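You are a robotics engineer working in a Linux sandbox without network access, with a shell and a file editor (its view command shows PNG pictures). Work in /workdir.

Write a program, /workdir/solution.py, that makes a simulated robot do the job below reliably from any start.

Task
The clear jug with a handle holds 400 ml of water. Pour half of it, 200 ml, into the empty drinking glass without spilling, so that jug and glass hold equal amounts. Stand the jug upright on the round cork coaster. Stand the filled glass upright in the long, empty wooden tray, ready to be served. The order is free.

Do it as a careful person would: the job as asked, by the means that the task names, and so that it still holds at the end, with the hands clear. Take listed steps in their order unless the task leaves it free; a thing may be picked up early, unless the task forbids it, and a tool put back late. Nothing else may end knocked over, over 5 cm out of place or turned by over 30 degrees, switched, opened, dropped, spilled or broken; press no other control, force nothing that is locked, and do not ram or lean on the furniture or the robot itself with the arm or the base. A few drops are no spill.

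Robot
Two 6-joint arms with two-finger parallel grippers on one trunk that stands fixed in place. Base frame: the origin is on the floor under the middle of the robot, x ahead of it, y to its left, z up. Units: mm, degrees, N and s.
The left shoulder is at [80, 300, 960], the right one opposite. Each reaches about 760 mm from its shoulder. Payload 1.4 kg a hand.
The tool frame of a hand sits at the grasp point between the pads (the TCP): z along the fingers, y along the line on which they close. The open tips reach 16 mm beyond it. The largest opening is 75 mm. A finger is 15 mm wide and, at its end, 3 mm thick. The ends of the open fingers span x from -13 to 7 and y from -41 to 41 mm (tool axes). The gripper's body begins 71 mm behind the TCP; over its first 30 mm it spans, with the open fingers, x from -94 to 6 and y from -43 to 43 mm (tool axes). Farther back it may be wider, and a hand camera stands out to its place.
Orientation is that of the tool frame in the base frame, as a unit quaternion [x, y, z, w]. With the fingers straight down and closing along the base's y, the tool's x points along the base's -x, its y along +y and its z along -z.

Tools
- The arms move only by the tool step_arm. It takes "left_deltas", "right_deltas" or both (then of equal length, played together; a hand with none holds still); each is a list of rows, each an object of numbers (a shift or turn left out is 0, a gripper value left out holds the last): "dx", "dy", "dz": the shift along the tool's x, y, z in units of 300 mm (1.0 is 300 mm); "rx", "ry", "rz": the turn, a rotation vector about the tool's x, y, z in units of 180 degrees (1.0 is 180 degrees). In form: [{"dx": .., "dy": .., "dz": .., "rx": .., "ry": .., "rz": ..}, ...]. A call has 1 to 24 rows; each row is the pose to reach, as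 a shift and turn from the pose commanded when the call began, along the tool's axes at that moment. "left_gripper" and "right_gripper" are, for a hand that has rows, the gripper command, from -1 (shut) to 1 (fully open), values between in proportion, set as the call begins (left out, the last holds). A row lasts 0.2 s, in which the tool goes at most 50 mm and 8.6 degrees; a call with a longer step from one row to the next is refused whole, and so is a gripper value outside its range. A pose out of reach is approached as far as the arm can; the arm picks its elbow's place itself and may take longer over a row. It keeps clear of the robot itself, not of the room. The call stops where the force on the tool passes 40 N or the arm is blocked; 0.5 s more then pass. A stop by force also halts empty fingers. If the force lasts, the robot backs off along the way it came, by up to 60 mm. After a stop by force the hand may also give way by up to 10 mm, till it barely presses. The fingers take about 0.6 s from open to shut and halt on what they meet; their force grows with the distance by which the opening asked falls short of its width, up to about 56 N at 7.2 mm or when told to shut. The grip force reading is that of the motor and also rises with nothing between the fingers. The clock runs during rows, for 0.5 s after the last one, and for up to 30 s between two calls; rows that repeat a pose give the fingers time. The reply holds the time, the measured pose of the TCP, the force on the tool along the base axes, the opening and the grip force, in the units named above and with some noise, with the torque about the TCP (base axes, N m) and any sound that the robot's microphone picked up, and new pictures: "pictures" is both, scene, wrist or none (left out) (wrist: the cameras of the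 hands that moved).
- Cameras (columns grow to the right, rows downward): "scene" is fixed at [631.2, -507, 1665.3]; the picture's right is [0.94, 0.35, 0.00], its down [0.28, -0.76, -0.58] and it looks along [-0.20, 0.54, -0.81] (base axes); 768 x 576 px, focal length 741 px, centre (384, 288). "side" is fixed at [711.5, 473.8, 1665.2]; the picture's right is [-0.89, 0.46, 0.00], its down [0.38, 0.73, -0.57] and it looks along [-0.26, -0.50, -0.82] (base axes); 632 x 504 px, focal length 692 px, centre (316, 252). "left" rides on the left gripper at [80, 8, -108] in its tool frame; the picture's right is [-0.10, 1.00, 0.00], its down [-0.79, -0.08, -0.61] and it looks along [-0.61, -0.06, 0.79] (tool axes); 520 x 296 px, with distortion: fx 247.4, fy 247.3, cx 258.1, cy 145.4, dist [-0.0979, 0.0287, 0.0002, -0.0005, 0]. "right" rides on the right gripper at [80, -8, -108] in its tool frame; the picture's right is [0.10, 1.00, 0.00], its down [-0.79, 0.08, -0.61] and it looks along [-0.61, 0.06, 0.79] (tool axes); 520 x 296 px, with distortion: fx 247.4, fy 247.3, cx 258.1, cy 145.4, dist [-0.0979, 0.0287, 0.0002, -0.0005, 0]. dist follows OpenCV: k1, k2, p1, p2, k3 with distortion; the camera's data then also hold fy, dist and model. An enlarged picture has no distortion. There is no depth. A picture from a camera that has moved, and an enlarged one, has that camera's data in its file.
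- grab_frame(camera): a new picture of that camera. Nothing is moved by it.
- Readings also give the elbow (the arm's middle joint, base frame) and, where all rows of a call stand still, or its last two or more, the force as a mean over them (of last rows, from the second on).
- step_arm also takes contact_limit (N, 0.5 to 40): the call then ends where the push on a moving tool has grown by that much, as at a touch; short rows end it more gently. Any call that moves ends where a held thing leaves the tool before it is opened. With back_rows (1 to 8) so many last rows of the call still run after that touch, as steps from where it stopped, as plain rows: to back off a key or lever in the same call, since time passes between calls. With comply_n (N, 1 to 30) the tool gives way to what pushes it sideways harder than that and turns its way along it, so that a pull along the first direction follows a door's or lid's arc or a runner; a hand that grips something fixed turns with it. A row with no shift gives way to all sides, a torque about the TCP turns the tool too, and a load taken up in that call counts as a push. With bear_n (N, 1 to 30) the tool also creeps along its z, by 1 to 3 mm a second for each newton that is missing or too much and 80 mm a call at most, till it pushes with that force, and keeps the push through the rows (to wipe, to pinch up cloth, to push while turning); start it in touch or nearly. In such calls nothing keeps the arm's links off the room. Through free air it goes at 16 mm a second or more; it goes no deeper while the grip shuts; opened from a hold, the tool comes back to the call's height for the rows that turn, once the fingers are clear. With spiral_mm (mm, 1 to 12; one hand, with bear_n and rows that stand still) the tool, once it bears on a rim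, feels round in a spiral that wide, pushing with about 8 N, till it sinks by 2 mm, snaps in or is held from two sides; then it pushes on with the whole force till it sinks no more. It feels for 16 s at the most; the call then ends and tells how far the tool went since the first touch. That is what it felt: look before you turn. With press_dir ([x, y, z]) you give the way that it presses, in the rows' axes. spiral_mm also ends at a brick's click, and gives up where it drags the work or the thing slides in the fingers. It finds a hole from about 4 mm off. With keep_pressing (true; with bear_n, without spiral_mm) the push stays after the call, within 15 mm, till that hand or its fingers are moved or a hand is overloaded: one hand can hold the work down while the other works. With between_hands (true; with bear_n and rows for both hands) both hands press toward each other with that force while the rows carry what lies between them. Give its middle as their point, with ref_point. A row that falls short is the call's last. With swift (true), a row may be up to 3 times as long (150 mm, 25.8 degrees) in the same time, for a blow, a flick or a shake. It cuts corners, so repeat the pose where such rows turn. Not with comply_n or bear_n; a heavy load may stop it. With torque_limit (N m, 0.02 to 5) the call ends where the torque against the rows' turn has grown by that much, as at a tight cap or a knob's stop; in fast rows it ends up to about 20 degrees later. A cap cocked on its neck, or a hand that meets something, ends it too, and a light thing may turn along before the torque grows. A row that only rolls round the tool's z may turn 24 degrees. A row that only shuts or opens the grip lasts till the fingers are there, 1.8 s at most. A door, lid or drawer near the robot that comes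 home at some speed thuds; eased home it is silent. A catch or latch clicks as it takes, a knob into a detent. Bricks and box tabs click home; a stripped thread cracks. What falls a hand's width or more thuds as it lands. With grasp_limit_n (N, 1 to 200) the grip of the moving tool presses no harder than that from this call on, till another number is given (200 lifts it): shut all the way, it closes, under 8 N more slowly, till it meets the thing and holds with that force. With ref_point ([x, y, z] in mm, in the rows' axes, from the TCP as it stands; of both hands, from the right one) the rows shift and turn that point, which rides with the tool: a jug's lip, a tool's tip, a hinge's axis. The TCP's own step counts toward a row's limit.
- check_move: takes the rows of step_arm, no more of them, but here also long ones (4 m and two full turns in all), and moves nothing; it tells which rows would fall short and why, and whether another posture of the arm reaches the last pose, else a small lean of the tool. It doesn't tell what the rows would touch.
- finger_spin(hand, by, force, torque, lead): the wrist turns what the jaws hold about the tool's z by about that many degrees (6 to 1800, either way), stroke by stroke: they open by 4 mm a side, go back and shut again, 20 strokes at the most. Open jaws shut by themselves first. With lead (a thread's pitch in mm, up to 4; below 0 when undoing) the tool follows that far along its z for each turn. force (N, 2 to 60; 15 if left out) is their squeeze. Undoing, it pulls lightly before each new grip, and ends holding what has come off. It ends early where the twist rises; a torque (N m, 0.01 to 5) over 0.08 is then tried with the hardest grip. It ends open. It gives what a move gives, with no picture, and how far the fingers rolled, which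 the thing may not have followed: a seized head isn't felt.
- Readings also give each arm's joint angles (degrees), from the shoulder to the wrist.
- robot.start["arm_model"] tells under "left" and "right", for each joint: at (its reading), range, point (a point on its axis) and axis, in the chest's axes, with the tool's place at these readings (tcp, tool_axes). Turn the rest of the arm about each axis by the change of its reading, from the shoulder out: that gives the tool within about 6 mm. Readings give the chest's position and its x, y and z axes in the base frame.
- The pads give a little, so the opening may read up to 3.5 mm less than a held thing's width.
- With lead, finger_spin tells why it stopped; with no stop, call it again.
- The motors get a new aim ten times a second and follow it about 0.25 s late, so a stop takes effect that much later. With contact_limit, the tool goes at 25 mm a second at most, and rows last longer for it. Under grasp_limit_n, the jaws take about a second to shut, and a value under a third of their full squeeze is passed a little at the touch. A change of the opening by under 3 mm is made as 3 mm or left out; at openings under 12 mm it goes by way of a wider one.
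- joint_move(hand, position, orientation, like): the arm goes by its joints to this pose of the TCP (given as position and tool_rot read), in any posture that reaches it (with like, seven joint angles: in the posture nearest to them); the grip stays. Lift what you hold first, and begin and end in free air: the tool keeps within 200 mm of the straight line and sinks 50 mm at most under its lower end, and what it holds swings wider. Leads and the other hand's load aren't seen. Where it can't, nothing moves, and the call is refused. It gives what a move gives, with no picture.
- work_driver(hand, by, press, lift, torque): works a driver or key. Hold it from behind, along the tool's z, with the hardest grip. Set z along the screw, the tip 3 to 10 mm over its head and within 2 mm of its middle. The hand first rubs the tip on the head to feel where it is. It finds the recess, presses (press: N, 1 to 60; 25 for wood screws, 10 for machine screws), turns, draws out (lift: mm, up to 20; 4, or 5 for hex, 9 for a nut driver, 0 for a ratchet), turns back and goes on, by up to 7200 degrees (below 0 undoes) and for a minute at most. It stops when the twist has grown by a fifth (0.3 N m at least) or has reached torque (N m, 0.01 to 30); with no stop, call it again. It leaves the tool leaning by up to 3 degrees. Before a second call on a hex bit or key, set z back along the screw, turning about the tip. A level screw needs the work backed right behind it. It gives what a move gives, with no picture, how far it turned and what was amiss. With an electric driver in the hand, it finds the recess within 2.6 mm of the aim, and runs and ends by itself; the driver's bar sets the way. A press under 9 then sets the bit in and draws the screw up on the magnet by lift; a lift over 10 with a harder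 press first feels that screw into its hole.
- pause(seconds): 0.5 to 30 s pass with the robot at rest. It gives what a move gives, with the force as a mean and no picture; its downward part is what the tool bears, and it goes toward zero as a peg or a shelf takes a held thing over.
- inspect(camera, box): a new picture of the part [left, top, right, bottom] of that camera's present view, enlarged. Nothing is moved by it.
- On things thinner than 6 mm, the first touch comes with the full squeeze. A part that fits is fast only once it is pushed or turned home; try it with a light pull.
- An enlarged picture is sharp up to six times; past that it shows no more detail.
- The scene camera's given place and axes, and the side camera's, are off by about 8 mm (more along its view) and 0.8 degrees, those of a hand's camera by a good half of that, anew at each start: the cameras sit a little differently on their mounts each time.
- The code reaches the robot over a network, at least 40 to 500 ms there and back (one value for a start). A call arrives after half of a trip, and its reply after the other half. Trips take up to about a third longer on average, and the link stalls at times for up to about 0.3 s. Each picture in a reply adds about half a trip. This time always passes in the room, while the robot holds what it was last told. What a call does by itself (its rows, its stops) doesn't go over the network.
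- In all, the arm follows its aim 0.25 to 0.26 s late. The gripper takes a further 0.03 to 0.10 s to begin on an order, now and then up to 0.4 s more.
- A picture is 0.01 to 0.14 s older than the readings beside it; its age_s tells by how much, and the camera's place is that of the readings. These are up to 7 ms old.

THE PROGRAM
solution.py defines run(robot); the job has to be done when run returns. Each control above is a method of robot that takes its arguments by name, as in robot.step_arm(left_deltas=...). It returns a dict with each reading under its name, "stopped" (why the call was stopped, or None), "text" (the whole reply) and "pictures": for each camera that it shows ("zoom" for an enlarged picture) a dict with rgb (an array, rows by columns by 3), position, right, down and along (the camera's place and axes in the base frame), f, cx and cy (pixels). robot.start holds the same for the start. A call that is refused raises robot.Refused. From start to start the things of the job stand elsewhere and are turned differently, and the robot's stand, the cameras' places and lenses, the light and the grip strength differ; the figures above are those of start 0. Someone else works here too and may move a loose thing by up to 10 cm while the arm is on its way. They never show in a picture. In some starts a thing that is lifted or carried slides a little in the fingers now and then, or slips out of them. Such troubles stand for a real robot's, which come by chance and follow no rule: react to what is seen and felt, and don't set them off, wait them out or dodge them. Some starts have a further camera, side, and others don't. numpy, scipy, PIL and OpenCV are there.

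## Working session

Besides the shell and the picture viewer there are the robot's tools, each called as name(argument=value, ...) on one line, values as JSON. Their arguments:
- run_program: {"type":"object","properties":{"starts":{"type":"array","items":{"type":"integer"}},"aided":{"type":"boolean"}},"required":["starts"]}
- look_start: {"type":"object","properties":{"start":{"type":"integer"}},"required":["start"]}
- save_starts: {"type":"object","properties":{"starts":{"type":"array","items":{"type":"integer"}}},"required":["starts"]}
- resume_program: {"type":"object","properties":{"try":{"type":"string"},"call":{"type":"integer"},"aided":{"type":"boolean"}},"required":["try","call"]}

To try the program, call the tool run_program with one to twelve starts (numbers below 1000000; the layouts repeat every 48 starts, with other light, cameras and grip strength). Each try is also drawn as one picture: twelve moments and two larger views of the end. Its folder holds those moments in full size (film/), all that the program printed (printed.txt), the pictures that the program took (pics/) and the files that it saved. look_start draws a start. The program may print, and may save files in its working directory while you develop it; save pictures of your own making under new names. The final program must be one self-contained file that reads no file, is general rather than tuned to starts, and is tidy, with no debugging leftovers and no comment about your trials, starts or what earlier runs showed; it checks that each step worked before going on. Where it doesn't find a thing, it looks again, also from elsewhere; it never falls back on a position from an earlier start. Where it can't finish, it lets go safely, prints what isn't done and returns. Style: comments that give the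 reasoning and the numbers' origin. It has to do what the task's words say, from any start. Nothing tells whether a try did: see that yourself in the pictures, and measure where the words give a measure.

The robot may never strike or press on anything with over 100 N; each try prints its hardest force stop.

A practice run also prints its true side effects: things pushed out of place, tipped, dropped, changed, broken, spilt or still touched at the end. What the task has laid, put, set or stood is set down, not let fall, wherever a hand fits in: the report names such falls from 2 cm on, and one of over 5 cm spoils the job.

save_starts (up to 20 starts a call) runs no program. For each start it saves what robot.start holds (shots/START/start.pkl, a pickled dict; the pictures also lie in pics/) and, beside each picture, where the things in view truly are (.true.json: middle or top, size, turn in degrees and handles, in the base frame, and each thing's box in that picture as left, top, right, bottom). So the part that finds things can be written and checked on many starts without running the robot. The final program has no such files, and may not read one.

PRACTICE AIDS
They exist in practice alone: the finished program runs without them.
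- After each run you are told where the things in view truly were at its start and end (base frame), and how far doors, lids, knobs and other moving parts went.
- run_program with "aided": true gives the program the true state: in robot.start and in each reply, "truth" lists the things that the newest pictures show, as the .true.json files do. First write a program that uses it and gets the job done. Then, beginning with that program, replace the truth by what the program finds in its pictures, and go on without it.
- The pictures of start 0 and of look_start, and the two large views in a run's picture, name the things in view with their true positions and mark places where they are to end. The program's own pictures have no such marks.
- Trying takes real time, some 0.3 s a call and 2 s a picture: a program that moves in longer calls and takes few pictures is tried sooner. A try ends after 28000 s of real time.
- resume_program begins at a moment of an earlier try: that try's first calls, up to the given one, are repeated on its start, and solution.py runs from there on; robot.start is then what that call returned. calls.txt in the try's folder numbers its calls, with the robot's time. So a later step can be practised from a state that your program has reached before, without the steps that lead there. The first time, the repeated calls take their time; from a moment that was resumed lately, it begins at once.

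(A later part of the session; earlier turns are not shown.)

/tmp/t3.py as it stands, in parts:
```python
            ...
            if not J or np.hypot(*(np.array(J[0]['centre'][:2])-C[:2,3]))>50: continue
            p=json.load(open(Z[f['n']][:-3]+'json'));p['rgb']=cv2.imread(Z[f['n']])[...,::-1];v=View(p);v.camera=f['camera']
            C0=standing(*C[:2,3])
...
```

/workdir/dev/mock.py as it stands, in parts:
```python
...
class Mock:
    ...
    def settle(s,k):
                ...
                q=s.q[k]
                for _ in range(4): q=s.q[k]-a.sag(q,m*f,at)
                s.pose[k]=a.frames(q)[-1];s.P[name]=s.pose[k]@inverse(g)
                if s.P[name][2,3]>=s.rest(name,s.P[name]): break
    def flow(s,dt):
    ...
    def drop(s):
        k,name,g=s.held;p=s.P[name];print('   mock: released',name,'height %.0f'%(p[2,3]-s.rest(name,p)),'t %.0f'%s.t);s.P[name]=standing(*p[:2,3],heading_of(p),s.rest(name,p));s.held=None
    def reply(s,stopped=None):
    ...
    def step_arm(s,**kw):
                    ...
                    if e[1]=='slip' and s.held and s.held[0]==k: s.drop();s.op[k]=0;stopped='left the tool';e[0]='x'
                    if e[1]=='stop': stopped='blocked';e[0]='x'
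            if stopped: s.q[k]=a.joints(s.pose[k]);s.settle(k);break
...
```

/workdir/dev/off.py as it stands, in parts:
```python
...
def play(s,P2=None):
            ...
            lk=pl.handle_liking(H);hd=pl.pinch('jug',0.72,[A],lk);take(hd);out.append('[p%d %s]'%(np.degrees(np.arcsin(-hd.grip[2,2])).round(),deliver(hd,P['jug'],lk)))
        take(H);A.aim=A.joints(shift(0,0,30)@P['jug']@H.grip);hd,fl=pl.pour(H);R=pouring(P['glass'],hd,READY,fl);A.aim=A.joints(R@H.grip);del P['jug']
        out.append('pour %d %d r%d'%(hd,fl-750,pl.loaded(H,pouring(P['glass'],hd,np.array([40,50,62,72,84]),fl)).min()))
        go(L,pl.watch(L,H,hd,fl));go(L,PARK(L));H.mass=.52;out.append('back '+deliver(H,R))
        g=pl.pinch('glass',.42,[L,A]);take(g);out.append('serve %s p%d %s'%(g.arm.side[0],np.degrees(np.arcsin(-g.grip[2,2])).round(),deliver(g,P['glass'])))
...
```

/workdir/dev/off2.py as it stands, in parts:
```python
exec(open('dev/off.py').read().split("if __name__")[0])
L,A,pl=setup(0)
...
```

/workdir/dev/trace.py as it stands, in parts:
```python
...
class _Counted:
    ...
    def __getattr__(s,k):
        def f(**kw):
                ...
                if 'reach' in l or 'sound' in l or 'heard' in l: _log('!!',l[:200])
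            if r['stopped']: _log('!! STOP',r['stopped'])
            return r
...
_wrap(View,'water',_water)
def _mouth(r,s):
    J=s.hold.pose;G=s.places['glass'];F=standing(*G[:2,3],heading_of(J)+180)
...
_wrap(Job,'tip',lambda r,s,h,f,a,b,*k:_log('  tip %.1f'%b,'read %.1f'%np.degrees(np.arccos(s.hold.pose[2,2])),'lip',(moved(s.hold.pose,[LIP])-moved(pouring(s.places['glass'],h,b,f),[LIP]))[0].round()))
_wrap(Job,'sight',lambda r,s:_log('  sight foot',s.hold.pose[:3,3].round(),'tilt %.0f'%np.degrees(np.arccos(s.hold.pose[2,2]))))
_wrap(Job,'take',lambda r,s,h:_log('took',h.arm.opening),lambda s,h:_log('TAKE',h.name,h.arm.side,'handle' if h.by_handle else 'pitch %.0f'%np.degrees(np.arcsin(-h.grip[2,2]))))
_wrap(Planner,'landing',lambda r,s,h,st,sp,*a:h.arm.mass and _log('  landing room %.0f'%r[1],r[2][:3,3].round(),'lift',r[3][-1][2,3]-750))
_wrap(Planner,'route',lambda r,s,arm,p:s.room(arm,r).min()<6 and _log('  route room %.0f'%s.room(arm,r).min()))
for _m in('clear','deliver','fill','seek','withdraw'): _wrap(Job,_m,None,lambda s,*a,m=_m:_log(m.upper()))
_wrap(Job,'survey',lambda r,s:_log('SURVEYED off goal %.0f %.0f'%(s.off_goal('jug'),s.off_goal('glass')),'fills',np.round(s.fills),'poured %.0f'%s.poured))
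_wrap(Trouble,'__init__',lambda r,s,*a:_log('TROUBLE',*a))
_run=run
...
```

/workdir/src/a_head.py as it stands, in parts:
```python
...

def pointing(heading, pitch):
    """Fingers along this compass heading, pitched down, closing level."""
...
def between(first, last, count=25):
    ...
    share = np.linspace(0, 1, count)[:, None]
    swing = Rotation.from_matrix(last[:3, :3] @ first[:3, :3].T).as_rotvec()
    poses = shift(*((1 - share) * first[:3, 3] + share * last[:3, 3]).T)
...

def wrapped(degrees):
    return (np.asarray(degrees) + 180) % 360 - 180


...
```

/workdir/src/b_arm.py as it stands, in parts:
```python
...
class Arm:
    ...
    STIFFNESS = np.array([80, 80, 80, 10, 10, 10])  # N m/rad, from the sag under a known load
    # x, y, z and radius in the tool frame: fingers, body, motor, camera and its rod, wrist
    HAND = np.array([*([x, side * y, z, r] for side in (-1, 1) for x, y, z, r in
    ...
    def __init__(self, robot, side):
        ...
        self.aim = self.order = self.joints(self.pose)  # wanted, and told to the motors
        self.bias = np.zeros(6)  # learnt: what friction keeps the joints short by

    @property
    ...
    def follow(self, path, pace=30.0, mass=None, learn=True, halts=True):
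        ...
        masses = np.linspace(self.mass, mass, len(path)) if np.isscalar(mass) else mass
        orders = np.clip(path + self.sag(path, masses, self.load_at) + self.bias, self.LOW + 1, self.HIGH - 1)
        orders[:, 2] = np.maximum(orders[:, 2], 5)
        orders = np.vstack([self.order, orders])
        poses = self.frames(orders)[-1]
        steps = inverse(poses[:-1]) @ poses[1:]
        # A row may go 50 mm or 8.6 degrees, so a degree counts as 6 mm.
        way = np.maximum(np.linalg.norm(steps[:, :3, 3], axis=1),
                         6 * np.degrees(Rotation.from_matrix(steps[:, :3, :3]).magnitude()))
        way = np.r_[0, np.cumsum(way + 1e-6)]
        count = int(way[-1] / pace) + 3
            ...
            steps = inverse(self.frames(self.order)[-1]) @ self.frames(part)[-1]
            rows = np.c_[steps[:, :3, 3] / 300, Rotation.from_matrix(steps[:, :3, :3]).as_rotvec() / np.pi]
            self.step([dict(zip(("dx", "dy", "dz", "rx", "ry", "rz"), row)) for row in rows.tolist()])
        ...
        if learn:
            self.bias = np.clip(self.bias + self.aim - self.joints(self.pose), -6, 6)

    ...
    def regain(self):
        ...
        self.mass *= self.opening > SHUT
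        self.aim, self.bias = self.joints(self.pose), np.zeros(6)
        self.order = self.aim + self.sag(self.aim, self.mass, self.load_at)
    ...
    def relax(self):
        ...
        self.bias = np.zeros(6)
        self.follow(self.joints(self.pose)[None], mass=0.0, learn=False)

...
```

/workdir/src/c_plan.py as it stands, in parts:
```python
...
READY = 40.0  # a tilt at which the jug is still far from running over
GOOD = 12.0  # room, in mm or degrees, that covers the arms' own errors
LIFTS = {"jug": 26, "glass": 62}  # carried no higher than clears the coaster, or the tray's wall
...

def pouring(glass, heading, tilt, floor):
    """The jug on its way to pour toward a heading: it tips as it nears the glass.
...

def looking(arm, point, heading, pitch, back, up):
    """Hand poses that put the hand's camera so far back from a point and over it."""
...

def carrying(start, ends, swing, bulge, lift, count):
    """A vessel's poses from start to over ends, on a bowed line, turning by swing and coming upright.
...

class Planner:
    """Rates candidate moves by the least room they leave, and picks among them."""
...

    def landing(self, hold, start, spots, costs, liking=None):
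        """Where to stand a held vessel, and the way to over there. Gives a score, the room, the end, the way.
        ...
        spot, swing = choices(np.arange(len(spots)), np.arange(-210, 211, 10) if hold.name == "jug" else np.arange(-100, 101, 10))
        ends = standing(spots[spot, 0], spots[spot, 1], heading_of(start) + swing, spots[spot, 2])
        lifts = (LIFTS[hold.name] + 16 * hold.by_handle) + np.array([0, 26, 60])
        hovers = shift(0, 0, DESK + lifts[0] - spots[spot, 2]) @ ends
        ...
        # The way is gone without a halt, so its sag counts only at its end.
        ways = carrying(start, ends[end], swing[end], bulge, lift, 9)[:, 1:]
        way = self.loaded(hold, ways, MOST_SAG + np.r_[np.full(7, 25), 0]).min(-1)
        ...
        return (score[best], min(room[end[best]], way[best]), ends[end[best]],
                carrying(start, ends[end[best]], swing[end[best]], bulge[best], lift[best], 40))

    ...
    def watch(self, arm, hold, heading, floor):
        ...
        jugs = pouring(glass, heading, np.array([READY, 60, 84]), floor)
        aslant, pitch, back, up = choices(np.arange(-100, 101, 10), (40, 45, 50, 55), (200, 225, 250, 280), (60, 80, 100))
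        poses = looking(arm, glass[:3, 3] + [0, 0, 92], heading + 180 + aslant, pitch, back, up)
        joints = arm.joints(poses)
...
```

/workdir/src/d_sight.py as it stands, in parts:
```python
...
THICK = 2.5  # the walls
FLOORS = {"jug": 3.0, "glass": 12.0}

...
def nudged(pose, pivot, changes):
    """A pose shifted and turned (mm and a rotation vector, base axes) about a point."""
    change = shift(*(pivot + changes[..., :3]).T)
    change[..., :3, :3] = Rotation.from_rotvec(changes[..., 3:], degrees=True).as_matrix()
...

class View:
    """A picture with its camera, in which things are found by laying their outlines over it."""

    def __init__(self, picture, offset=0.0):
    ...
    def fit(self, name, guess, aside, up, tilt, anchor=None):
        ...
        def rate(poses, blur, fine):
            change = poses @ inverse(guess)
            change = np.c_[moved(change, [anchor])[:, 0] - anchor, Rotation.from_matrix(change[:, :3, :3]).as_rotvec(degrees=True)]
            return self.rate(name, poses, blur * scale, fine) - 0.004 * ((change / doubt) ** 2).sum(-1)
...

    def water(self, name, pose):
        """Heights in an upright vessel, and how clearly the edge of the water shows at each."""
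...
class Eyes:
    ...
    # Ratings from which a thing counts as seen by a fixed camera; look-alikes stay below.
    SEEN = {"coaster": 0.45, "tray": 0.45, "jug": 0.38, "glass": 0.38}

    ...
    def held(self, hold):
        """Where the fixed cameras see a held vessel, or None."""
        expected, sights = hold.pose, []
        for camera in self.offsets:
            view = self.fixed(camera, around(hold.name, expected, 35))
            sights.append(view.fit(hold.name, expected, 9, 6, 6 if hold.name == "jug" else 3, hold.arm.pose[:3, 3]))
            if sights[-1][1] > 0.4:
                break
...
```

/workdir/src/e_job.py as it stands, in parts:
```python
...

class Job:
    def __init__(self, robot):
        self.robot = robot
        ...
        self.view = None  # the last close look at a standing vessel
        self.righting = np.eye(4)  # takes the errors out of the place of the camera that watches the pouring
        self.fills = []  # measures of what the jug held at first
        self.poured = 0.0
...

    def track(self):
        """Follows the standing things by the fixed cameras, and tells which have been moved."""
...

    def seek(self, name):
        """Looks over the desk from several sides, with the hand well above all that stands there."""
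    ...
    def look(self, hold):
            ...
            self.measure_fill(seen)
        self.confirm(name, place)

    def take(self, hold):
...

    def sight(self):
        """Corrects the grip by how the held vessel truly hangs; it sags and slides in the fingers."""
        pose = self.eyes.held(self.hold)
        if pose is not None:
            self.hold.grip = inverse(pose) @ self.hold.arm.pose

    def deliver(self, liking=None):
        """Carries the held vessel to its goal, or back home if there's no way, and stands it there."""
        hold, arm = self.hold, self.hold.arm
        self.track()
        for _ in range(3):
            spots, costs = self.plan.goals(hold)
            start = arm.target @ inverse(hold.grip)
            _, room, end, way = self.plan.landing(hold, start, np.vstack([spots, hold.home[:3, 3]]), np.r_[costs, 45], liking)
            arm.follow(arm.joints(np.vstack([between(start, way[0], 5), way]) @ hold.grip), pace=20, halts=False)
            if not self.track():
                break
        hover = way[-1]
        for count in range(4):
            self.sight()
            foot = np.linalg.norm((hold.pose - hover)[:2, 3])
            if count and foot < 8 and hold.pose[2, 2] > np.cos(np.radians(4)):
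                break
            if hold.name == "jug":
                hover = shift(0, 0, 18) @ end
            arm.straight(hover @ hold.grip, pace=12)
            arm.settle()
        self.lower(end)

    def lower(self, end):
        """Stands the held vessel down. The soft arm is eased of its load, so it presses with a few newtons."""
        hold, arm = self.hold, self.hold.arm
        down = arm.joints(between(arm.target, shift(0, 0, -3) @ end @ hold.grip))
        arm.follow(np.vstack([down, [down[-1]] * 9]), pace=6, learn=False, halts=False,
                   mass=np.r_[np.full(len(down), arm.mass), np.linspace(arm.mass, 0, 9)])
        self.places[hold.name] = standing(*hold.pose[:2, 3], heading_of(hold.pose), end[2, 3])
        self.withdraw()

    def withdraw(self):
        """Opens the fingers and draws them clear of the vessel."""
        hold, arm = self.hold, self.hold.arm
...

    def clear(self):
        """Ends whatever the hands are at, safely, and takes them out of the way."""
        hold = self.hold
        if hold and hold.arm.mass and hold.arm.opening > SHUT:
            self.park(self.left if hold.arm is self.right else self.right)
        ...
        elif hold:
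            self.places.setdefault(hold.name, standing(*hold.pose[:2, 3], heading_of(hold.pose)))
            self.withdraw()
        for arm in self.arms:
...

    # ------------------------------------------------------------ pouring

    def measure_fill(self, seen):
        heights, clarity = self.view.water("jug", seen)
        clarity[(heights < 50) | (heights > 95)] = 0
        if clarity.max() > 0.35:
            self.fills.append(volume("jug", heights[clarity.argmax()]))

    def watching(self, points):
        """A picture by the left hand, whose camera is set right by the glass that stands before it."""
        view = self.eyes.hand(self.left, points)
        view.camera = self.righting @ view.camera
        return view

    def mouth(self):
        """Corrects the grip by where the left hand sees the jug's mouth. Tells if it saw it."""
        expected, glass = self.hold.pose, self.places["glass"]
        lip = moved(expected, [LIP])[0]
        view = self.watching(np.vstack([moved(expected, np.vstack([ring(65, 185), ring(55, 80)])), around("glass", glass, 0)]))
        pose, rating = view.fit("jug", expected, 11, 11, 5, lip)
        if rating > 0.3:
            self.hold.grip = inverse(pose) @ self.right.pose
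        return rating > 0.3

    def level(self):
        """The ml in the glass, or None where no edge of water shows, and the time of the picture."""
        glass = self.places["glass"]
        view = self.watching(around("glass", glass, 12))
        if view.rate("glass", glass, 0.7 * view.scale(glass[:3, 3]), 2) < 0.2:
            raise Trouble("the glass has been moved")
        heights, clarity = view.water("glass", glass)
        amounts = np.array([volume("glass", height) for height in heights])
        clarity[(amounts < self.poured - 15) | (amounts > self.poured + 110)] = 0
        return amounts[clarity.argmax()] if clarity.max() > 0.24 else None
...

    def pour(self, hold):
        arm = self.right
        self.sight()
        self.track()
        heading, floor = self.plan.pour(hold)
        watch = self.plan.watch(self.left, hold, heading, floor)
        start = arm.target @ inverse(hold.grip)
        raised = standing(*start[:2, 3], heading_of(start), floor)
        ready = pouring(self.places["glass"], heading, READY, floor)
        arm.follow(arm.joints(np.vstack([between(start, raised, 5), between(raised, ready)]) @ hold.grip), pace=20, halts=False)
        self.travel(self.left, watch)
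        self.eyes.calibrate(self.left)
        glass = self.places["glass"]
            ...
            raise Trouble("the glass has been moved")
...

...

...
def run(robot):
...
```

```bash
cd /workdir; sed -i 's/v=View(p);/v=View(p,np.zeros(3));/' /tmp/t3.py; python /tmp/t3.py | tail -7
```

```text
runs/031_start0 10:0.22/0.22@1 0:0.37/0.37@1 0:0.36/0.36@1 0:0.02/0.02@2 12:-0.00/0.04@142 37:0.02/0.06@143 13:0.01/0.01@1
runs/031_start1 35:0.42/0.42@0 0:0.55/0.55@1 0:0.54/0.54@2 0:0.50/0.50@3 17:0.49/0.49@6 41:0.44/0.44@1 0:0.44/0.44@2
runs/031_start2 12:0.62/0.64@8 0:0.43/0.45@10 0:0.43/0.45@10 0:0.42/0.43@7 19:0.18/0.21@11 -6:-0.00/0.45@69 -34:-0.00/0.09@141
runs/031_start3 7:0.29/0.37@24 0:0.25/0.32@18 0:0.25/0.32@18 0:0.21/0.29@20 15:0.05/0.11@20 38:0.25/0.25@2 0:0.32/0.32@0
runs/031_start4 13:0.40/0.40@0 0:0.48/0.48@0 0:0.52/0.52@1 0:0.35/0.36@6 10:0.27/0.28@11 29:0.46/0.48@10 0:0.47/0.49@10
runs/031_start6 12:0.25/0.25@3 0:0.08/0.08@3 0:0.08/0.08@3 0:0.06/0.06@2 15:0.23/0.23@13 36:0.30/0.30@1 0:0.07/0.07@1
runs/025_start5 14:0.41/0.41@2 0:0.59/0.59@1 0:0.59/0.59@1 0:0.53/0.53@6 13:0.39/0.39@2 12:0.52/0.52@1 0:0.51/0.51@2
```

```bash
cd /workdir; cp -r src dev/src_031; python - <<'E'
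def sub(p,a,b):
    s=open(p).read();assert s.count(a)==1,(p,a,s.count(a));open(p,'w').write(s.replace(a,b))
def cut(p,a,b,new):
    s=open(p).read();i=s.index(a);j=s.index(b,i) if b else len(s);open(p,'w').write(s[:i]+new+s[j:])
A,B,C,D,E=['src/'+f+'.py' for f in('a_head','b_arm','c_plan','d_sight','e_job')]

# ---- poses
sub(A,'''def pointing(heading, pitch):''','''def rotated(vectors):
    """Turns given as rotation vectors, in degrees."""
    pose = np.zeros(np.shape(vectors)[:-1] + (4, 4)) + np.eye(4)
    pose[..., :3, :3] = Rotation.from_rotvec(vectors, degrees=True).as_matrix()
    return pose


def rotation_of(pose):
    return Rotation.from_matrix(pose[..., :3, :3]).as_rotvec(degrees=True)


def pointing(heading, pitch):''')
cut(A,'    swing = Rotation.from_matrix(last','\n\ndef wrapped','''    place = shift(*((1 - share) * first[:3, 3] + share * last[:3, 3]).T)
    return place @ rotated(share * rotation_of(last @ inverse(first))) @ shift(*-first[:3, 3]) @ first
''')

# ---- arm
sub(B,'''    # x, y, z and radius in the tool frame''','''    FRICTION = np.array([0.21, 0.67, 0.3, 0.38, 0.34, 0.29])  # degrees by which a joint stops short of its order
    # x, y, z and radius in the tool frame''')
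sub(B,'''        self.bias = np.zeros(6)  # learnt: what friction keeps the joints short by
''','''        self.drift = np.zeros(6)  # which way each joint went last, from -1 to 1
        self.bias = np.zeros(6)  # learnt: what the joints fall short by beyond sag and friction
''')
cut(B,'        orders = np.clip(path + self.sag','        poses = self.frames(orders)[-1]','''        if self.mass and self.margin(path).min() < -8:
            raise Trouble(f"the {self.side} arm can't follow with its load")
        allowance = self.sag(path, masses, self.load_at)
        for k, move in enumerate(np.diff([self.joints(self.pose), *path], axis=0)):
            self.drift = np.clip(self.drift + move / 0.25, -1, 1)
            allowance[k] += self.FRICTION * self.drift
        orders = np.clip(path + allowance + self.bias, self.LOW + 1, self.HIGH - 1)
        orders[:, 2] = np.maximum(orders[:, 2], 5)
        orders = np.vstack([self.order, orders])
''')
cut(B,'        way = np.maximum(np.linalg.norm','        way = np.r_[0','''        way = np.maximum(np.linalg.norm(steps[:, :3, 3], axis=1), 6 * np.linalg.norm(rotation_of(steps), axis=1))
''')
sub(B,'Rotation.from_matrix(steps[:, :3, :3]).as_rotvec() / np.pi]','rotation_of(steps) / 180]')
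sub(B,'np.clip(self.bias + self.aim - self.joints(self.pose), -6, 6)','np.clip(self.order - allowance[-1] - self.joints(self.pose), -6, 6)')
sub(B,'self.aim, self.bias = self.joints(self.pose), np.zeros(6)','self.aim, self.bias, self.drift = self.joints(self.pose), np.zeros(6), np.zeros(6)')
sub(B,'''        self.bias = np.zeros(6)
        self.follow(self.joints(self.pose)[None]''','''        self.mass, self.bias, self.drift = 0.0, np.zeros(6), np.zeros(6)
        self.follow(self.joints(self.pose)[None]''')
sub(B,'[None], mass=0.0, learn=False)','[None], learn=False)')

# ---- planning
cut(C,'def carrying(','class Planner','''def carrying(start, ends, swing, bulge, lift, lean, count):
    """A vessel's poses from start to over ends, on a bowed line, turning by swing and coming to this lean.

    Its foot keeps at least lift over the desk.
    """
    share = np.linspace(0, 1, count)
    way = ends[..., :3, 3] - start[:3, 3]
    swing, bulge, lift = (np.asarray(value)[..., None] for value in (swing, bulge, lift + lean[2, 3]))
    aside = bulge * np.sin(np.pi * share) / np.hypot(way[..., :1], way[..., 1:2]).clip(50)
    height = DESK + lift + (start[2, 3] - DESK - lift).clip(0) * (1 - share)
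    tilts = np.outer(1 - share, rotation_of(turn("z", -heading_of(start)) @ start)) + np.outer(share, rotation_of(lean))
    return standing(start[0, 3] + share * way[..., :1] - aside * way[..., 1:2],
                    start[1, 3] + share * way[..., 1:2] + aside * way[..., :1],
                    heading_of(start) + swing * share, height) @ rotated(tilts)


class Hold:
    """A way to hold a vessel. grip is the hand's pose, as it is read, in the vessel's frame."""

    def __init__(self, arm, name, mass, grip, home, by_handle=False):
        self.arm, self.name, self.mass, self.home, self.by_handle = arm, name, mass, home, by_handle
        self.grip = self.planned = grip

    @property
    def pose(self):
        return self.arm.pose @ inverse(self.grip)

    def outside(self, hand):
        """Where the fingers are clear of the vessel: back out of the handle, or up off the rim."""
        return hand @ shift(0, 0, -60) if self.by_handle else shift(0, 0, 48) @ hand

    def leans(self):
        """Rotation vectors by which the vessel may be left leaning, from none to all that it has turned in the fingers.

        The hand can't always make up for such a turn: the wrist or the desk may be in its way.
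        """
        return np.outer([0, 0.25, 0.5, 0.75, 1], rotation_of(self.planned @ inverse(self.grip)) * [1, 1, 0])


''')
sub(C,'def landing(self, hold, start, spots, costs, liking=None):','def landing(self, hold, start, spots, costs, liking=None, lean=np.zeros(3)):')
sub(C,'''        ends = standing(spots[spot, 0], spots[spot, 1], heading_of(start) + swing, spots[spot, 2])
''','''        # A leaning vessel comes down on the edge of its foot, and rocks flat as the fingers open.
        lean = shift(0, 0, HULLS[hold.name][0, 0] * np.sin(np.radians(np.linalg.norm(lean)))) @ rotated(lean)
        ends = standing(spots[spot, 0], spots[spot, 1], heading_of(start) + swing, spots[spot, 2]) @ lean
''')
sub(C,'swing[end], bulge, lift, 9)','swing[end], bulge, lift, lean, 9)')
sub(C,'bulge[best], lift[best], 40))','''bulge[best], lift[best], lean, 40))

    def delivery(self, hold, liking):
        """The room, the end and the way for bringing a held vessel to its goal, or else back to where it stood."""
        spots, costs = self.goals(hold)
        spots, costs = np.vstack([spots, hold.home[:3, 3]]), np.r_[costs, 45]
        start, plans = hold.arm.target @ inverse(hold.grip), []
        for lean in hold.leans():
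            score, room, end, way = self.landing(hold, start, spots, costs, liking, lean)
            plans.append((score - 1.5 * np.linalg.norm(lean), room, end, np.vstack([between(start, way[0], 5), way])))
            if room > GOOD and score > 0:
                break
        _, room, end, way = max(plans, key=lambda plan: plan[0])
        if room < -10:
            raise Trouble(f"there is no room to stand the {hold.name}")
        return room, end, way''')

# ---- sight
cut(D,'    change = shift(*(pivot + changes','\n\nclass View','''    return shift(*(pivot + changes[..., :3]).T) @ rotated(changes[..., 3:]) @ shift(*-pivot) @ pose
''')
sub(D,'Rotation.from_matrix(change[:, :3, :3]).as_rotvec(degrees=True)]','rotation_of(change)]')
sub(D,'''    def water(self, name, pose):''','''    def fit_held(self, hold):
        """The same for a vessel in a hand. It may have swivelled between the pads, which is tried as well."""
        hand, fits = hold.arm.pose, []
        for swivel in (0, -17, 17):
            guess = hand @ turn("y", swivel) @ inverse(hold.grip)
            pose, rating = self.fit(hold.name, guess, 9, 7, 5 if hold.name == "jug" else 4, hand[:3, 3])
            fits.append((pose, rating - 0.003 * abs(swivel)))
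            if fits[0][1] > 0.45:
                break
        return max(fits, key=lambda fit: fit[1])

    def water(self, name, pose):''')
sub(D,'''        expected, sights = hold.pose, []
''','''        sights = []
''')
cut(D,'            view = self.fixed(camera, around(hold.name','            if sights[-1][1] > 0.4:','''            sights.append(self.fixed(camera, around(hold.name, hold.pose, 35)).fit_held(hold))
''')
sub(D,'"jug": 0.38, "glass": 0.38}','"jug": 0.35, "glass": 0.35}')
sub(D,'FLOORS = {"jug": 3.0,','FLOORS = {"jug": 2.0,')

# ---- job
cut(E,'    def track(self):','    def seek(','''    def covered(self):
        """Whether the jug stands or hangs over the coaster, which then shows dimly and bent, or not at all."""
        jug = self.jug()
        return jug is not None and "coaster" in self.places and distance(jug, self.places["coaster"]) < 60

    def jug(self):
        return self.hold.pose if self.hold and self.hold.name == "jug" else self.places.get("jug")

    def sighted(self, names, anywhere):
        """The places of those of these things that the fixed cameras see."""
        found = self.eyes.survey(self.places, names, anywhere, None if anywhere else self.jug())
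        if "coaster" in found and self.covered() and distance(found["coaster"], self.places["coaster"]) < 25:
            del found["coaster"]
        return found

    def track(self):
        """Follows the standing things by the fixed cameras, and tells which have been moved."""
        found = self.sighted([name for name in THINGS if name in self.places], False)
        shifted = [name for name, place in found.items() if distance(place, self.places[name]) > STILL]
        self.places.update({name: found[name] for name in shifted})
        return shifted

    def survey(self):
        """Finds all things anew; a hand goes to look for what the fixed cameras don't see."""
        found = self.sighted(THINGS, True)
        self.places.update(found)
        for name in THINGS:
            if name not in found and not (name == "coaster" and self.covered()):
                self.seek(name)
        for name, thickness in (("jug", 6), ("glass", 4)):
            self.places[name][2, 3] = DESK + thickness * (self.off_goal(name) < 40)

''')
cut(E,'        for _ in range(4):\n            arm.settle()\n            place, seen','        self.confirm(name, place)\n        self.inside','''        for count in range(5):
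            arm.settle()
            found, seen, rating = self.locate(arm, name, place, 9)
            if rating < 0.18:
                raise Trouble(f"the {name} is not before the hand")
            wanted = found @ hold.grip
            wanted[:3, :3] = (seen @ hold.grip)[:3, :3]
            miss = np.linalg.norm((hold.outside(wanted) - arm.pose)[:3, 3])
            if miss > 40:
                raise Trouble(f"the {name} has been moved")
            # So near, the fingers hide much and sights scatter by some mm, so later ones count by half.
            place, hand = (between(place, found, 3)[1], between(hand, wanted, 3)[1]) if count else (found, wanted)
            if miss < (10 if count else 7):
                break
            arm.straight(hold.outside(hand), pace=15)
        else:
            raise Trouble(f"the hand doesn't come to rest before the {name}")
''')
cut(E,'    def sight(self):','    def clear(self):','''    def sight(self):
        """Corrects the grip by how the held vessel truly hangs; it sags and slides in the fingers."""
        self.hold.arm.settle()
        pose = self.eyes.held(self.hold)
        if pose is not None:
            self.hold.grip = inverse(pose) @ self.hold.arm.pose

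    def deliver(self, liking=None):
        """Carries the held vessel to its goal, looks whether it hangs right over it, and stands it there."""
        hold, arm = self.hold, self.hold.arm
        end, far = None, True
        for count in range(9):
            self.sight()
            if far and self.track():
                end = None
            # A grip that has changed may have taken the room that the plan counted on.
            far = end is None or self.plan.loaded(hold, np.array([way[-1], end]), skip=["tray"]).min() < min(room, GOOD) - 7
            if far:
                room, end, way = self.plan.delivery(hold, liking)
                arm.follow(arm.joints(way @ hold.grip), pace=20, halts=False)
                continue
            lean = np.linalg.norm(rotation_of(inverse(way[-1]) @ hold.pose)[:2])
            if distance(hold.pose, way[-1]) < 6 + count and lean < 3.5 + count / 2:
                return self.lower(end)
            arm.straight(way[-1] @ hold.grip, pace=12)
        raise Trouble(f"the {hold.name} doesn't come to rest over its place")

    def lower(self, end):
        """Stands the held vessel down. The soft arm is eased of its load, so it presses with a few newtons."""
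        hold, arm = self.hold, self.hold.arm
        down = arm.joints(between(arm.target, shift(0, 0, -3) @ end @ hold.grip))
        arm.follow(np.vstack([down, [down[-1]] * 9]), pace=6, learn=False, halts=False,
                   mass=np.r_[np.full(len(down), arm.mass), np.linspace(arm.mass, 0, 9)])
        self.withdraw()

    def withdraw(self):
        """Opens the fingers and draws them clear of the vessel."""
        hold, arm = self.hold, self.hold.arm
        place = self.places.setdefault(hold.name, standing(*hold.pose[:2, 3], heading_of(hold.pose)))
        if self.inside:
            arm.relax()
            arm.grip(32 if hold.by_handle else 44)
            # A jug that rocks flat may bring its handle deeper in between the fingers.
            deeper = min(0, (inverse(arm.pose) @ place @ HANDLE_GRIP)[2, 3]) if hold.by_handle else 0
            arm.straight(hold.outside(arm.target) @ shift(0, 0, deeper), pace=10)
        self.hold, self.inside = None, False
        arm.straight(shift(0, 0, 90) @ arm.target @ turn("y", 15) if hold.by_handle else shift(0, 0, 15) @ arm.target)

''')
sub(E,'''            self.places.setdefault(hold.name, standing(*hold.pose[:2, 3], heading_of(hold.pose)))
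            self.withdraw()''','''            self.withdraw()''')
cut(E,'    # ------------------------------------------------------------ pouring','    # ------------------------------------------------------------ the whole','''    # ------------------------------------------------------------ pouring

    def measure_fill(self, seen):
        heights, clarity = self.view.water("jug", seen)
        clarity[(heights < 50) | (heights > 95)] = 0
        if clarity.max() > 0.35:
            self.fills.append(volume("jug", heights[clarity.argmax()]))

    def half(self):
        """The ml to pour. The jug's level reads to within 20 ml; only beyond that does it overrule the task's figure."""
        fill = np.median(self.fills) if self.fills else STATED
        return np.interp(abs(fill - STATED), [15, 30], [STATED, fill]) / 2

    def pour(self):
        """Brings the jug up to the glass and the left hand's camera up to both, and pours."""
        hold, glass = self.hold, self.places["glass"]
        self.sight()
        self.track()
        pouring = Pouring(self, *self.plan.pour(hold))
        watch = self.plan.watch(self.left, hold, pouring.poses(np.array([READY, 60, 84])))
        start = hold.arm.target @ inverse(hold.grip)
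        raised = shift(0, 0, pouring.floor - start[2, 3]) @ start
        way = np.vstack([between(start, raised, 5), between(raised, pouring.poses(READY))])
        hold.arm.follow(hold.arm.joints(way @ hold.grip), pace=20, halts=False)
        self.travel(self.left, watch)
        self.eyes.calibrate(self.left)
        place, seen, rating = self.locate(self.left, "glass", pouring.glass, 15)
        if rating < 0.35 or distance(place, pouring.glass) > 35 or "glass" in self.track():
            raise Trouble("the glass has been moved")
        pouring.run(pouring.glass @ inverse(seen))
        self.park(self.left)

''')
sub(E,'hold, glass = self.hold, self.places["glass"]\n        self.sight()','hold = self.hold\n        self.sight()')
sub(E,'            self.pour(hold)','            self.pour()')
sub(E,'''        self.righting = np.eye(4)  # takes the errors out of the place of the camera that watches the pouring
''','')
sub(E,'''class Job:
''','''class Pouring:
    """The right hand tips the jug over the glass while the left hand's camera watches both."""

    def __init__(self, job, heading, floor, lean):
        self.job, self.hold, self.arm, self.glass = job, job.hold, job.right, job.places["glass"]
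        self.heading, self.floor, self.lean, self.tilt = heading, floor, lean, READY
        self.righting = np.eye(4)  # sets the camera's place right, by the glass that stands before it

    def poses(self, tilts):
        return pouring(self.glass, self.heading, tilts, self.floor, self.lean)

    def view(self, points):
        view = self.job.eyes.hand(self.job.left, points)
        view.camera = self.righting @ view.camera
        return view

    def jug(self):
        """Where the camera sees the jug."""
        mouth = moved(self.hold.pose, np.vstack([ring(65, 185), ring(55, 80)]))
        pose, rating = self.view(np.vstack([mouth, around("glass", self.glass, 0)])).fit_held(self.hold)
        if rating < 0.25:
            raise Trouble("the jug's mouth is not to be seen")
        return pose

    def miss(self, pose):
        """How far the lip of a jug at this pose is from its place."""
        return np.linalg.norm(moved(pose, [LIP]) - moved(self.poses(self.tilt), [LIP]))

    def level(self):
        """Reads the ml in the glass off the edge of the water, and tells whether that showed."""
        view = self.view(around("glass", self.glass, 12))
        if view.rate("glass", self.glass, 0.7 * view.scale(self.glass[:3, 3]), 2) < 0.2:
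            raise Trouble("the glass has been moved")
        heights, clarity = view.water("glass", self.glass)
        amounts = np.array([volume("glass", height) for height in heights])
        clarity[(amounts < self.job.poured - 20) | (amounts > self.job.poured + 110)] = 0
        if clarity.max() > 0.24:
            self.job.poured = amounts[clarity.argmax()]
        return clarity.max() > 0.24

    def tip(self, tilt, pace=12):
        poses, self.tilt = self.poses(np.linspace(self.tilt, tilt, 12)), tilt
        self.hold.mass = self.job.mass("jug")
        self.arm.follow(self.arm.joints(poses @ self.hold.grip), pace=pace, mass=self.hold.mass, learn=False)

    def aim(self, tilt, within):
        """Brings the lip to its place, at a tilt at which nothing runs yet."""
        for count in range(5):
            pose = self.jug()
            self.hold.grip = inverse(pose) @ self.arm.pose
            if self.tilt == tilt and self.miss(pose) < within + count:
                return
            self.tilt, self.lean = tilt, self.job.plan.pouring_lean(self.hold, self.heading, self.floor)
            self.arm.straight(self.poses(tilt) @ self.hold.grip, pace=12)
        raise Trouble("the lip doesn't come to rest over the glass")

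    def stream(self, goal):
        """Tips the jug by little steps till the glass seems to hold goal. Ends early if the lip strays."""
        job, last, then = self.job, self.job.poured, 0.0
        while self.tilt < 88:
            shown, now = self.level(), self.arm.reading["clock"]
            rate, left = max(0, job.poured - last) / (now - then), goal - job.poured
            last, then = job.poured, now
            if left < rate or self.miss(self.jug()) > 14:
                return
            # Water comes at 64 degrees, and each further degree lets out 17 ml.
            due = 63 + job.poured / 17
            if not shown and self.tilt > due + 8:
                raise Trouble("the water in the glass is not to be seen")
            # A step is as big as will bring a third of what is missing, less what is still running.
            step = max(np.clip((left / 3 + 4 - rate) / 17, 0, 1.1), min(2, due - 2 - self.tilt) * (rate < 1))
            if step > 0.1:
                self.tip(self.tilt + step)
            else:
                self.arm.wait(0.5)

    def run(self, righting):
        self.righting, job, goal = righting, self.job, self.job.half()
        self.aim(READY + 6, 10)
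        self.aim(56, 6)
        try:
            for _ in range(5):
                # Waves lift the water's edge by some ml, so the last word is a picture of still water.
                self.stream(goal + 1)
                self.tip(max(56, self.tilt - 8), 30)
                self.arm.wait(2.5)
                job.shared = self.level() and job.poured > goal - 6
                if job.shared:
                    break
                if self.miss(self.jug()) > 10:
                    self.tip(56, 30)
                    self.aim(56, 6)
        finally:
            self.tip(READY, 40)


class Job:
''')
sub(E,'for _ in range(10):\n        try:','for _ in range(14):\n        try:')

cut(C,'def pouring(','def looking','''def pouring(glass, heading, tilt, floor, lean):
    """The jug on its way to pour toward a heading: it tips as it nears the glass.

    From 50 degrees on, well before water comes, the lip stays 14 mm short of the glass's middle,
    which leaves room for the arc of the stream, and 20 mm over its rim, unless the jug's foot
    would then be lower than floor. The jug may lean sideways about its lip; once it is tipped,
    that does little but turn the stream.
    """
    short = 14 + 1.4 * np.maximum(50 - tilt, 0)
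    angle = np.radians(tilt)
    height = np.maximum(glass[2, 3] + 112, floor + 167 * np.cos(angle) - 9 * np.sin(angle))
    return (standing(glass[0, 3], glass[1, 3], heading + 180, 0) @ shift(short, 0, height)
            @ turn("y", -tilt) @ turn("x", lean) @ shift(*-LIP))


''')
cut(C,'    def pour(self, hold):','        aslant, pitch, back','''    def pour(self, hold):
        """The heading to pour toward, the height that the jug's foot keeps on the way, and its lean."""
        glass, start = self.places["glass"], hold.arm.target @ inverse(hold.grip)
        heading, floor, lean = choices(np.arange(0, 360, 3), (DESK + 42, DESK + 68), hold.leans()[::2, 0])
        poses = pouring(glass, heading[:, None], POURING_TILTS, floor[:, None], lean[:, None])
        room = self.loaded(hold, poses).min(-1)
        usable = np.argsort(-room)[:90]
        ways = np.array([between(shift(0, 0, floor[k] - start[2, 3]) @ start, poses[k, 0], 9) for k in usable])
        # The way there is made without a halt, so its sag doesn't count.
        room = np.minimum(room[usable], self.loaded(hold, ways, np.inf).min(-1) + 4)
        best = (np.minimum(room, 1.5 * GOOD) + 0.05 * room - 0.1 * floor[usable] - 0.6 * abs(lean[usable])).argmax()
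        if room[best] < 0:
            raise Trouble("there is no room to pour")
        return heading[usable[best]], floor[usable[best]], lean[usable[best]]

    def pouring_lean(self, hold, heading, floor):
        """The least lean of the jug that leaves room for all of the pouring."""
        lean = hold.leans()[:, 0]
        room = self.loaded(hold, pouring(self.places["glass"], heading, POURING_TILTS, floor, lean[:, None])).min(-1)
        if room.max() < -8:
            raise Trouble("there is no room left to pour")
        return lean[(np.minimum(room, GOOD) - 0.3 * abs(lean)).argmax()]

    def watch(self, arm, hold, jugs):
        """A pose from which this hand's camera sees the glass and, aslant, the mouth of the jug at these poses."""
        glass, heading = self.places["glass"], heading_of(jugs[-1])
''')
sub(C,'heading + 180 + aslant','heading + aslant')
sub(C,'GOOD = 12.0','POURING_TILTS = np.array([READY, 50, 62, 72, 84])\nGOOD = 12.0')

T='dev/trace.py'
cut(T,'def _mouth(',"_wrap(Job,'sight'","""def _mouth(J,s):
    F=standing(*s.glass[:2,3],s.heading+180)
    _log('  mouth lip',moved(inverse(F)@J,[LIP])[0].round(),'miss %.0f tilt %.1f/%.1f lean %.0f'%(s.miss(J),np.degrees(np.arccos(J[2,2])),s.tilt,s.lean),'slid',rotation_of(inverse(J)@s.arm.pose@inverse(s.hold.planned)).round())
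_wrap(Pouring,'jug',_mouth)
_wrap(Pouring,'tip',lambda r,s,b,*k:_log('  tip %.1f'%b,'read %.1f'%np.degrees(np.arccos(s.hold.pose[2,2])),'miss %.0f'%s.miss(s.hold.pose)))
_wrap(Pouring,'run',None,lambda s,*a:_log('FILL'))
""")
sub(T,"'tilt %.0f'%np.degrees(np.arccos(s.hold.pose[2,2]))))","'tilt %.0f'%np.degrees(np.arccos(s.hold.pose[2,2])),'slid',rotation_of(s.hold.grip@inverse(s.hold.planned)).round()))")
cut(T,"_wrap(Planner,'landing'","_wrap(Planner,'route'","""_wrap(Planner,'delivery',lambda r,s,h,*a:_log('  landing room %.0f'%r[0],r[1][:3,3].round(),'lift %.0f lean %.0f'%(r[2][-1][2,3]-750,np.degrees(np.arccos(min(1,r[1][2,2]))))))
""")
sub(T,"('clear','deliver','fill','seek','withdraw')","('clear','deliver','seek','withdraw')")
sub(T,"_log('TROUBLE',*a))","_log('TROUBLE',a[0][:60]))")
sub(T,"_log('!! STOP',r['stopped'])","_log('!! STOP',r['stopped'].split(';')[0].split('(the')[0][10:])")
M='dev/mock.py'
sub(M,"                    if e[1]=='stop'","""                    if e[1]=='slide' and s.held and s.held[0]==k: s.held=(k,s.held[1],s.held[2]@turn('y',float(e[2])));e[0]='x';print('   mock: slid',s.n,s.held[1])
                    if e[1]=='stop'""")
sub(M,"'t %.0f'%s.t)","'t %.0f'%s.t,'call',s.n,'tilt %.0f'%np.degrees(np.arccos(min(1,p[2,2]))))")
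O='dev/off.py'
sub(O,"hd,fl=pl.pour(H);R=pouring(P['glass'],hd,READY,fl)","hd,fl,_=pl.pour(H);R=pouring(P['glass'],hd,READY,fl,0)")
sub(O,"np.array([40,50,62,72,84]),fl)","POURING_TILTS,fl,0)")
sub(O,"pl.watch(L,H,hd,fl)","pl.watch(L,H,pouring(P['glass'],hd,np.array([40,60,84]),fl,0))")
E
dev/mk.sh dev/trace.py; python dev/mock.py 2 | tail -8; python -c "
exec(open('/workdir/dev/off.py').read().split('if __name__')[0]);print(rotation_of(HANDLE_GRIP@turn('y',17)@inverse(HANDLE_GRIP)))"
```

```text
1417 solution.py
   mock: released jug height -7 t 59 call 35 tilt 1
   mock: released jug height -5 t 178 call 145 tilt 1
   mock: released glass height -9 t 231 call 175 tilt 0
Done: the glass holds 201 ml.
end: calls 180 t 242 cpu 33 water 202 spill 0 jug off 5 glass [20. -2.] /tmp/mock5425
[-1.70000000e+01  1.04094978e-15 -5.59917539e-32]
```

```bash
cd /workdir; for e in "2 66:slide:-20" "0 135:slide:-20" "2 100:slide:-18 165:slide:17" "2 26:slide:17 66:slide:18"; do (python dev/mock.py $e 2>&1 | tail -9 | tr '\n' '|' | tr -s ' '; echo " <- $e") & if [ $(jobs -r | wc -l) -ge 2 ]; then wait -n; fi; done; wait
```

```text
 mock: released jug height -5 t 60 call 35 tilt 0| mock: slid 137 jug| mock: released jug height 0 t 184 call 147 tilt 16| mock: released glass height -8 t 237 call 177 tilt 1|Done: the glass holds 201 ml.|end: calls 182 t 248 cpu 36 water 202 spill 0 jug off 9 glass [-53. 6.] /tmp/mock5457| <- 0 135:slide:-20
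 mock: released jug height -7 t 60 call 35 tilt 1| mock: slid 66 jug|Trouble: the lip doesn't come to rest over the glass.| mock: released jug height 0 t 144 call 87 tilt 16| mock: released jug height -4 t 262 call 190 tilt 0| mock: released glass height -9 t 312 call 217 tilt 0|Done: the glass holds 199 ml.|end: calls 222 t 323 cpu 42 water 196 spill 0 jug off 5 glass [21. -2.] /tmp/mock5449| <- 2 66:slide:-20
 mock: released jug height -7 t 59 call 35 tilt 1| mock: slid 100 jug| mock: slid 166 jug| mock: released jug height -3 t 205 call 179 tilt 0| mock: released glass height -9 t 259 call 209 tilt 0|Done: the glass holds 204 ml.|end: calls 214 t 270 cpu 37 water 205 spill 0 jug off 1 glass [21. -2.] /tmp/mock5472| <- 2 100:slide:-18 165:slide:17
 mock: slid 66 jug| mock: released jug height -3 t 195 call 160 tilt 0| mock: released jug height -3 t 242 call 187 tilt 0|Trouble: the lip doesn't come to rest over the glass.| mock: released jug height -10 t 323 call 238 tilt 1| mock: released jug height -5 t 447 call 350 tilt 0| mock: released glass height -9 t 501 call 380 tilt 1|Done: the glass holds 205 ml.|end: calls 385 t 511 cpu 62 water 203 spill 0 jug off 4 glass [20. -2.] /tmp/mock5484| <- 2 26:slide:17 66:slide:18
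```

```bash
cd /workdir; dev/lg.sh /tmp/mock5449 | awk '$1>=64 && $1<=92' | grep -v "scene\|side" | cut -c1-130; echo; dev/lg.sh /tmp/mock5484 | awk '$1>=20 && $1<=240' | grep -E "TAKE|landing|TROUBLE|SURV|FILL|sight|mouth" | awk '!/mouth/||c++<5||$1>175' | cut -c1-130
```

```text
 64 108.3     fit 64 left jug 0.99 s0.7 from guess [0 1 0] 
 64 108.3   mouth lip [ 19.   0. 152.] miss 0 tilt 45.7/46.0 lean -0 slid [ 0. -0.  2.]
 65 108.3     fit 65 left jug 0.98 s0.7 from guess [0 0 0] 
 65 108.3   mouth lip [ 20.   0. 152.] miss 0 tilt 45.7/46.0 lean -0 slid [ 0. -1.  2.]
 67 111.4     fit 67 left jug 0.88 s0.7 from guess [-35   3   4] 
 67 111.4   mouth lip [ 17.  23. 127.] miss 23 tilt 58.3/56.0 lean -0 slid [20. -0.  2.]
 69 114.3     fit 69 left jug 1.09 s0.7 from guess [3 8 1] 
 69 114.3   mouth lip [  6.  -1. 125.] miss 9 tilt 56.9/56.0 lean -10 slid [20. -1.  1.]
 71 116.8     fit 71 left jug 1.06 s0.7 from guess [-4 -8  0] 
 71 116.8   mouth lip [ 21.   0. 139.] miss 13 tilt 56.2/56.0 lean -15 slid [20. -0.  2.]
 73 119.3     fit 73 left jug 1.07 s0.8 from guess [3 8 0] 
 73 119.3   mouth lip [  9.   2. 118.] miss 11 tilt 57.4/56.0 lean -10 slid [20. -0.  3.]
 74 121.4 TROUBLE the lip doesn't come to rest over the glass
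 74 121.4 CLEAR
 77 128.7 DELIVER
 79 130.0   sight foot [ 416. -163.  822.] tilt 57 slid [20. -0.  2.]
 80 130.0   landing room 14 [ 363. -155.  767.] lift 53 lean 15
 83 137.9   sight foot [ 363. -156.  803.] tilt 15 slid [20. -0.  2.]
 85 142.6 WITHDRAW
 92 155.1 SURVEYED off goal 10 235 fills [395. 392.] poured 0

 27  44.9   sight foot [ 533. -158.  784.] tilt 16 slid [-12.  11.   1.]
 28  44.9   landing room 41 [ 359. -157.  756.] lift 26 lean 0
 31  52.3   sight foot [ 361. -156.  772.] tilt 0 slid [-12.  11.   1.]
 40  66.9 SURVEYED off goal 6 235 fills [397.] poured 0
 43  72.1 TAKE jug right handle
 54  90.0   sight foot [ 371. -159.  777.] tilt 0 slid [-1. -1.  1.]
 61 103.1 FILL
 62 103.1   mouth lip [ 28.  10. 157.] miss 12 tilt 40.8/40.0 lean 0 slid [-0. -0.  1.]
 64 106.5   mouth lip [ 21.  -0. 151.] miss 1 tilt 45.4/46.0 lean 0 slid [-0. -1.  1.]
 65 106.5   mouth lip [ 20.  -0. 151.] miss 1 tilt 45.1/46.0 lean 0 slid [-0. -1.  1.]
 67 109.8   mouth lip [ 18. -19. 121.] miss 21 tilt 58.2/56.0 lean 0 slid [-18.  -1.   2.]
 69 111.9   mouth lip [ 27.  -4. 126.] miss 14 tilt 57.9/56.0 lean 18 slid [-19.  -1.  -1.]
152 181.5   sight foot [ 499. -138.  828.] tilt 43 slid [-19.  -2.   1.]
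153 181.5   landing room 25 [ 363. -162.  756.] lift 42 lean 0
156 188.1   sight foot [ 364. -163.  797.] tilt 0 slid [-19.  -1.   1.]
165 204.8 SURVEYED off goal 7 236 fills [397. 404.] poured 13
168 211.3 TAKE jug right pitch 45
179 230.2   sight foot [ 370. -151.  781.] tilt 1 slid [-1. -0.  0.]
180 230.2   landing room 24 [ 365. -157.  756.] lift 26 lean 0
183 234.9   sight foot [ 366. -158.  771.] tilt 0 slid [-1. -0. -0.]
192 250.2 SURVEYED off goal 7 236 fills [397. 404.] poured 13
195 255.4 TAKE jug right handle
206 273.2   sight foot [ 367. -154.  776.] tilt 0 slid [ 0. -0.  1.]
212 286.3 FILL
213 286.3   mouth lip [ 25.   6. 158.] miss 9 tilt 40.4/40.0 lean -0 slid [ 0. -0.  1.]
215 289.6   mouth lip [ 20.   0. 152.] miss 0 tilt 45.6/46.0 lean -0 slid [ 0. -1.  2.]
216 289.6   mouth lip [ 20.   0. 152.] miss 1 tilt 45.7/46.0 lean -0 slid [ 0. -1.  2.]
218 292.6   mouth lip [  7.   4. 128.] miss 8 tilt 56.1/56.0 lean -0 slid [ 0. -0.  3.]
220 294.5   mouth lip [ 25.  -6. 131.] miss 13 tilt 55.5/56.0 lean -0 slid [ 0. -1.  1.]
222 296.4   mouth lip [  3.   5. 125.] miss 12 tilt 56.2/56.0 lean -0 slid [ 0. -1.  3.]
224 298.2   mouth lip [ 24.  -5. 131.] miss 12 tilt 55.6/56.0 lean -0 slid [ 0. -1.  1.]
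225 300.1 TROUBLE the lip doesn't come to rest over the glass
230 308.7   sight foot [ 449. -158.  829.] tilt 55 slid [ 0. -1.  1.]
231 308.7   landing room 16 [ 365. -156.  756.] lift 42 lean 0
234 316.5   sight foot [ 366. -159.  797.] tilt 0 slid [ 0. -1.  1.]
```

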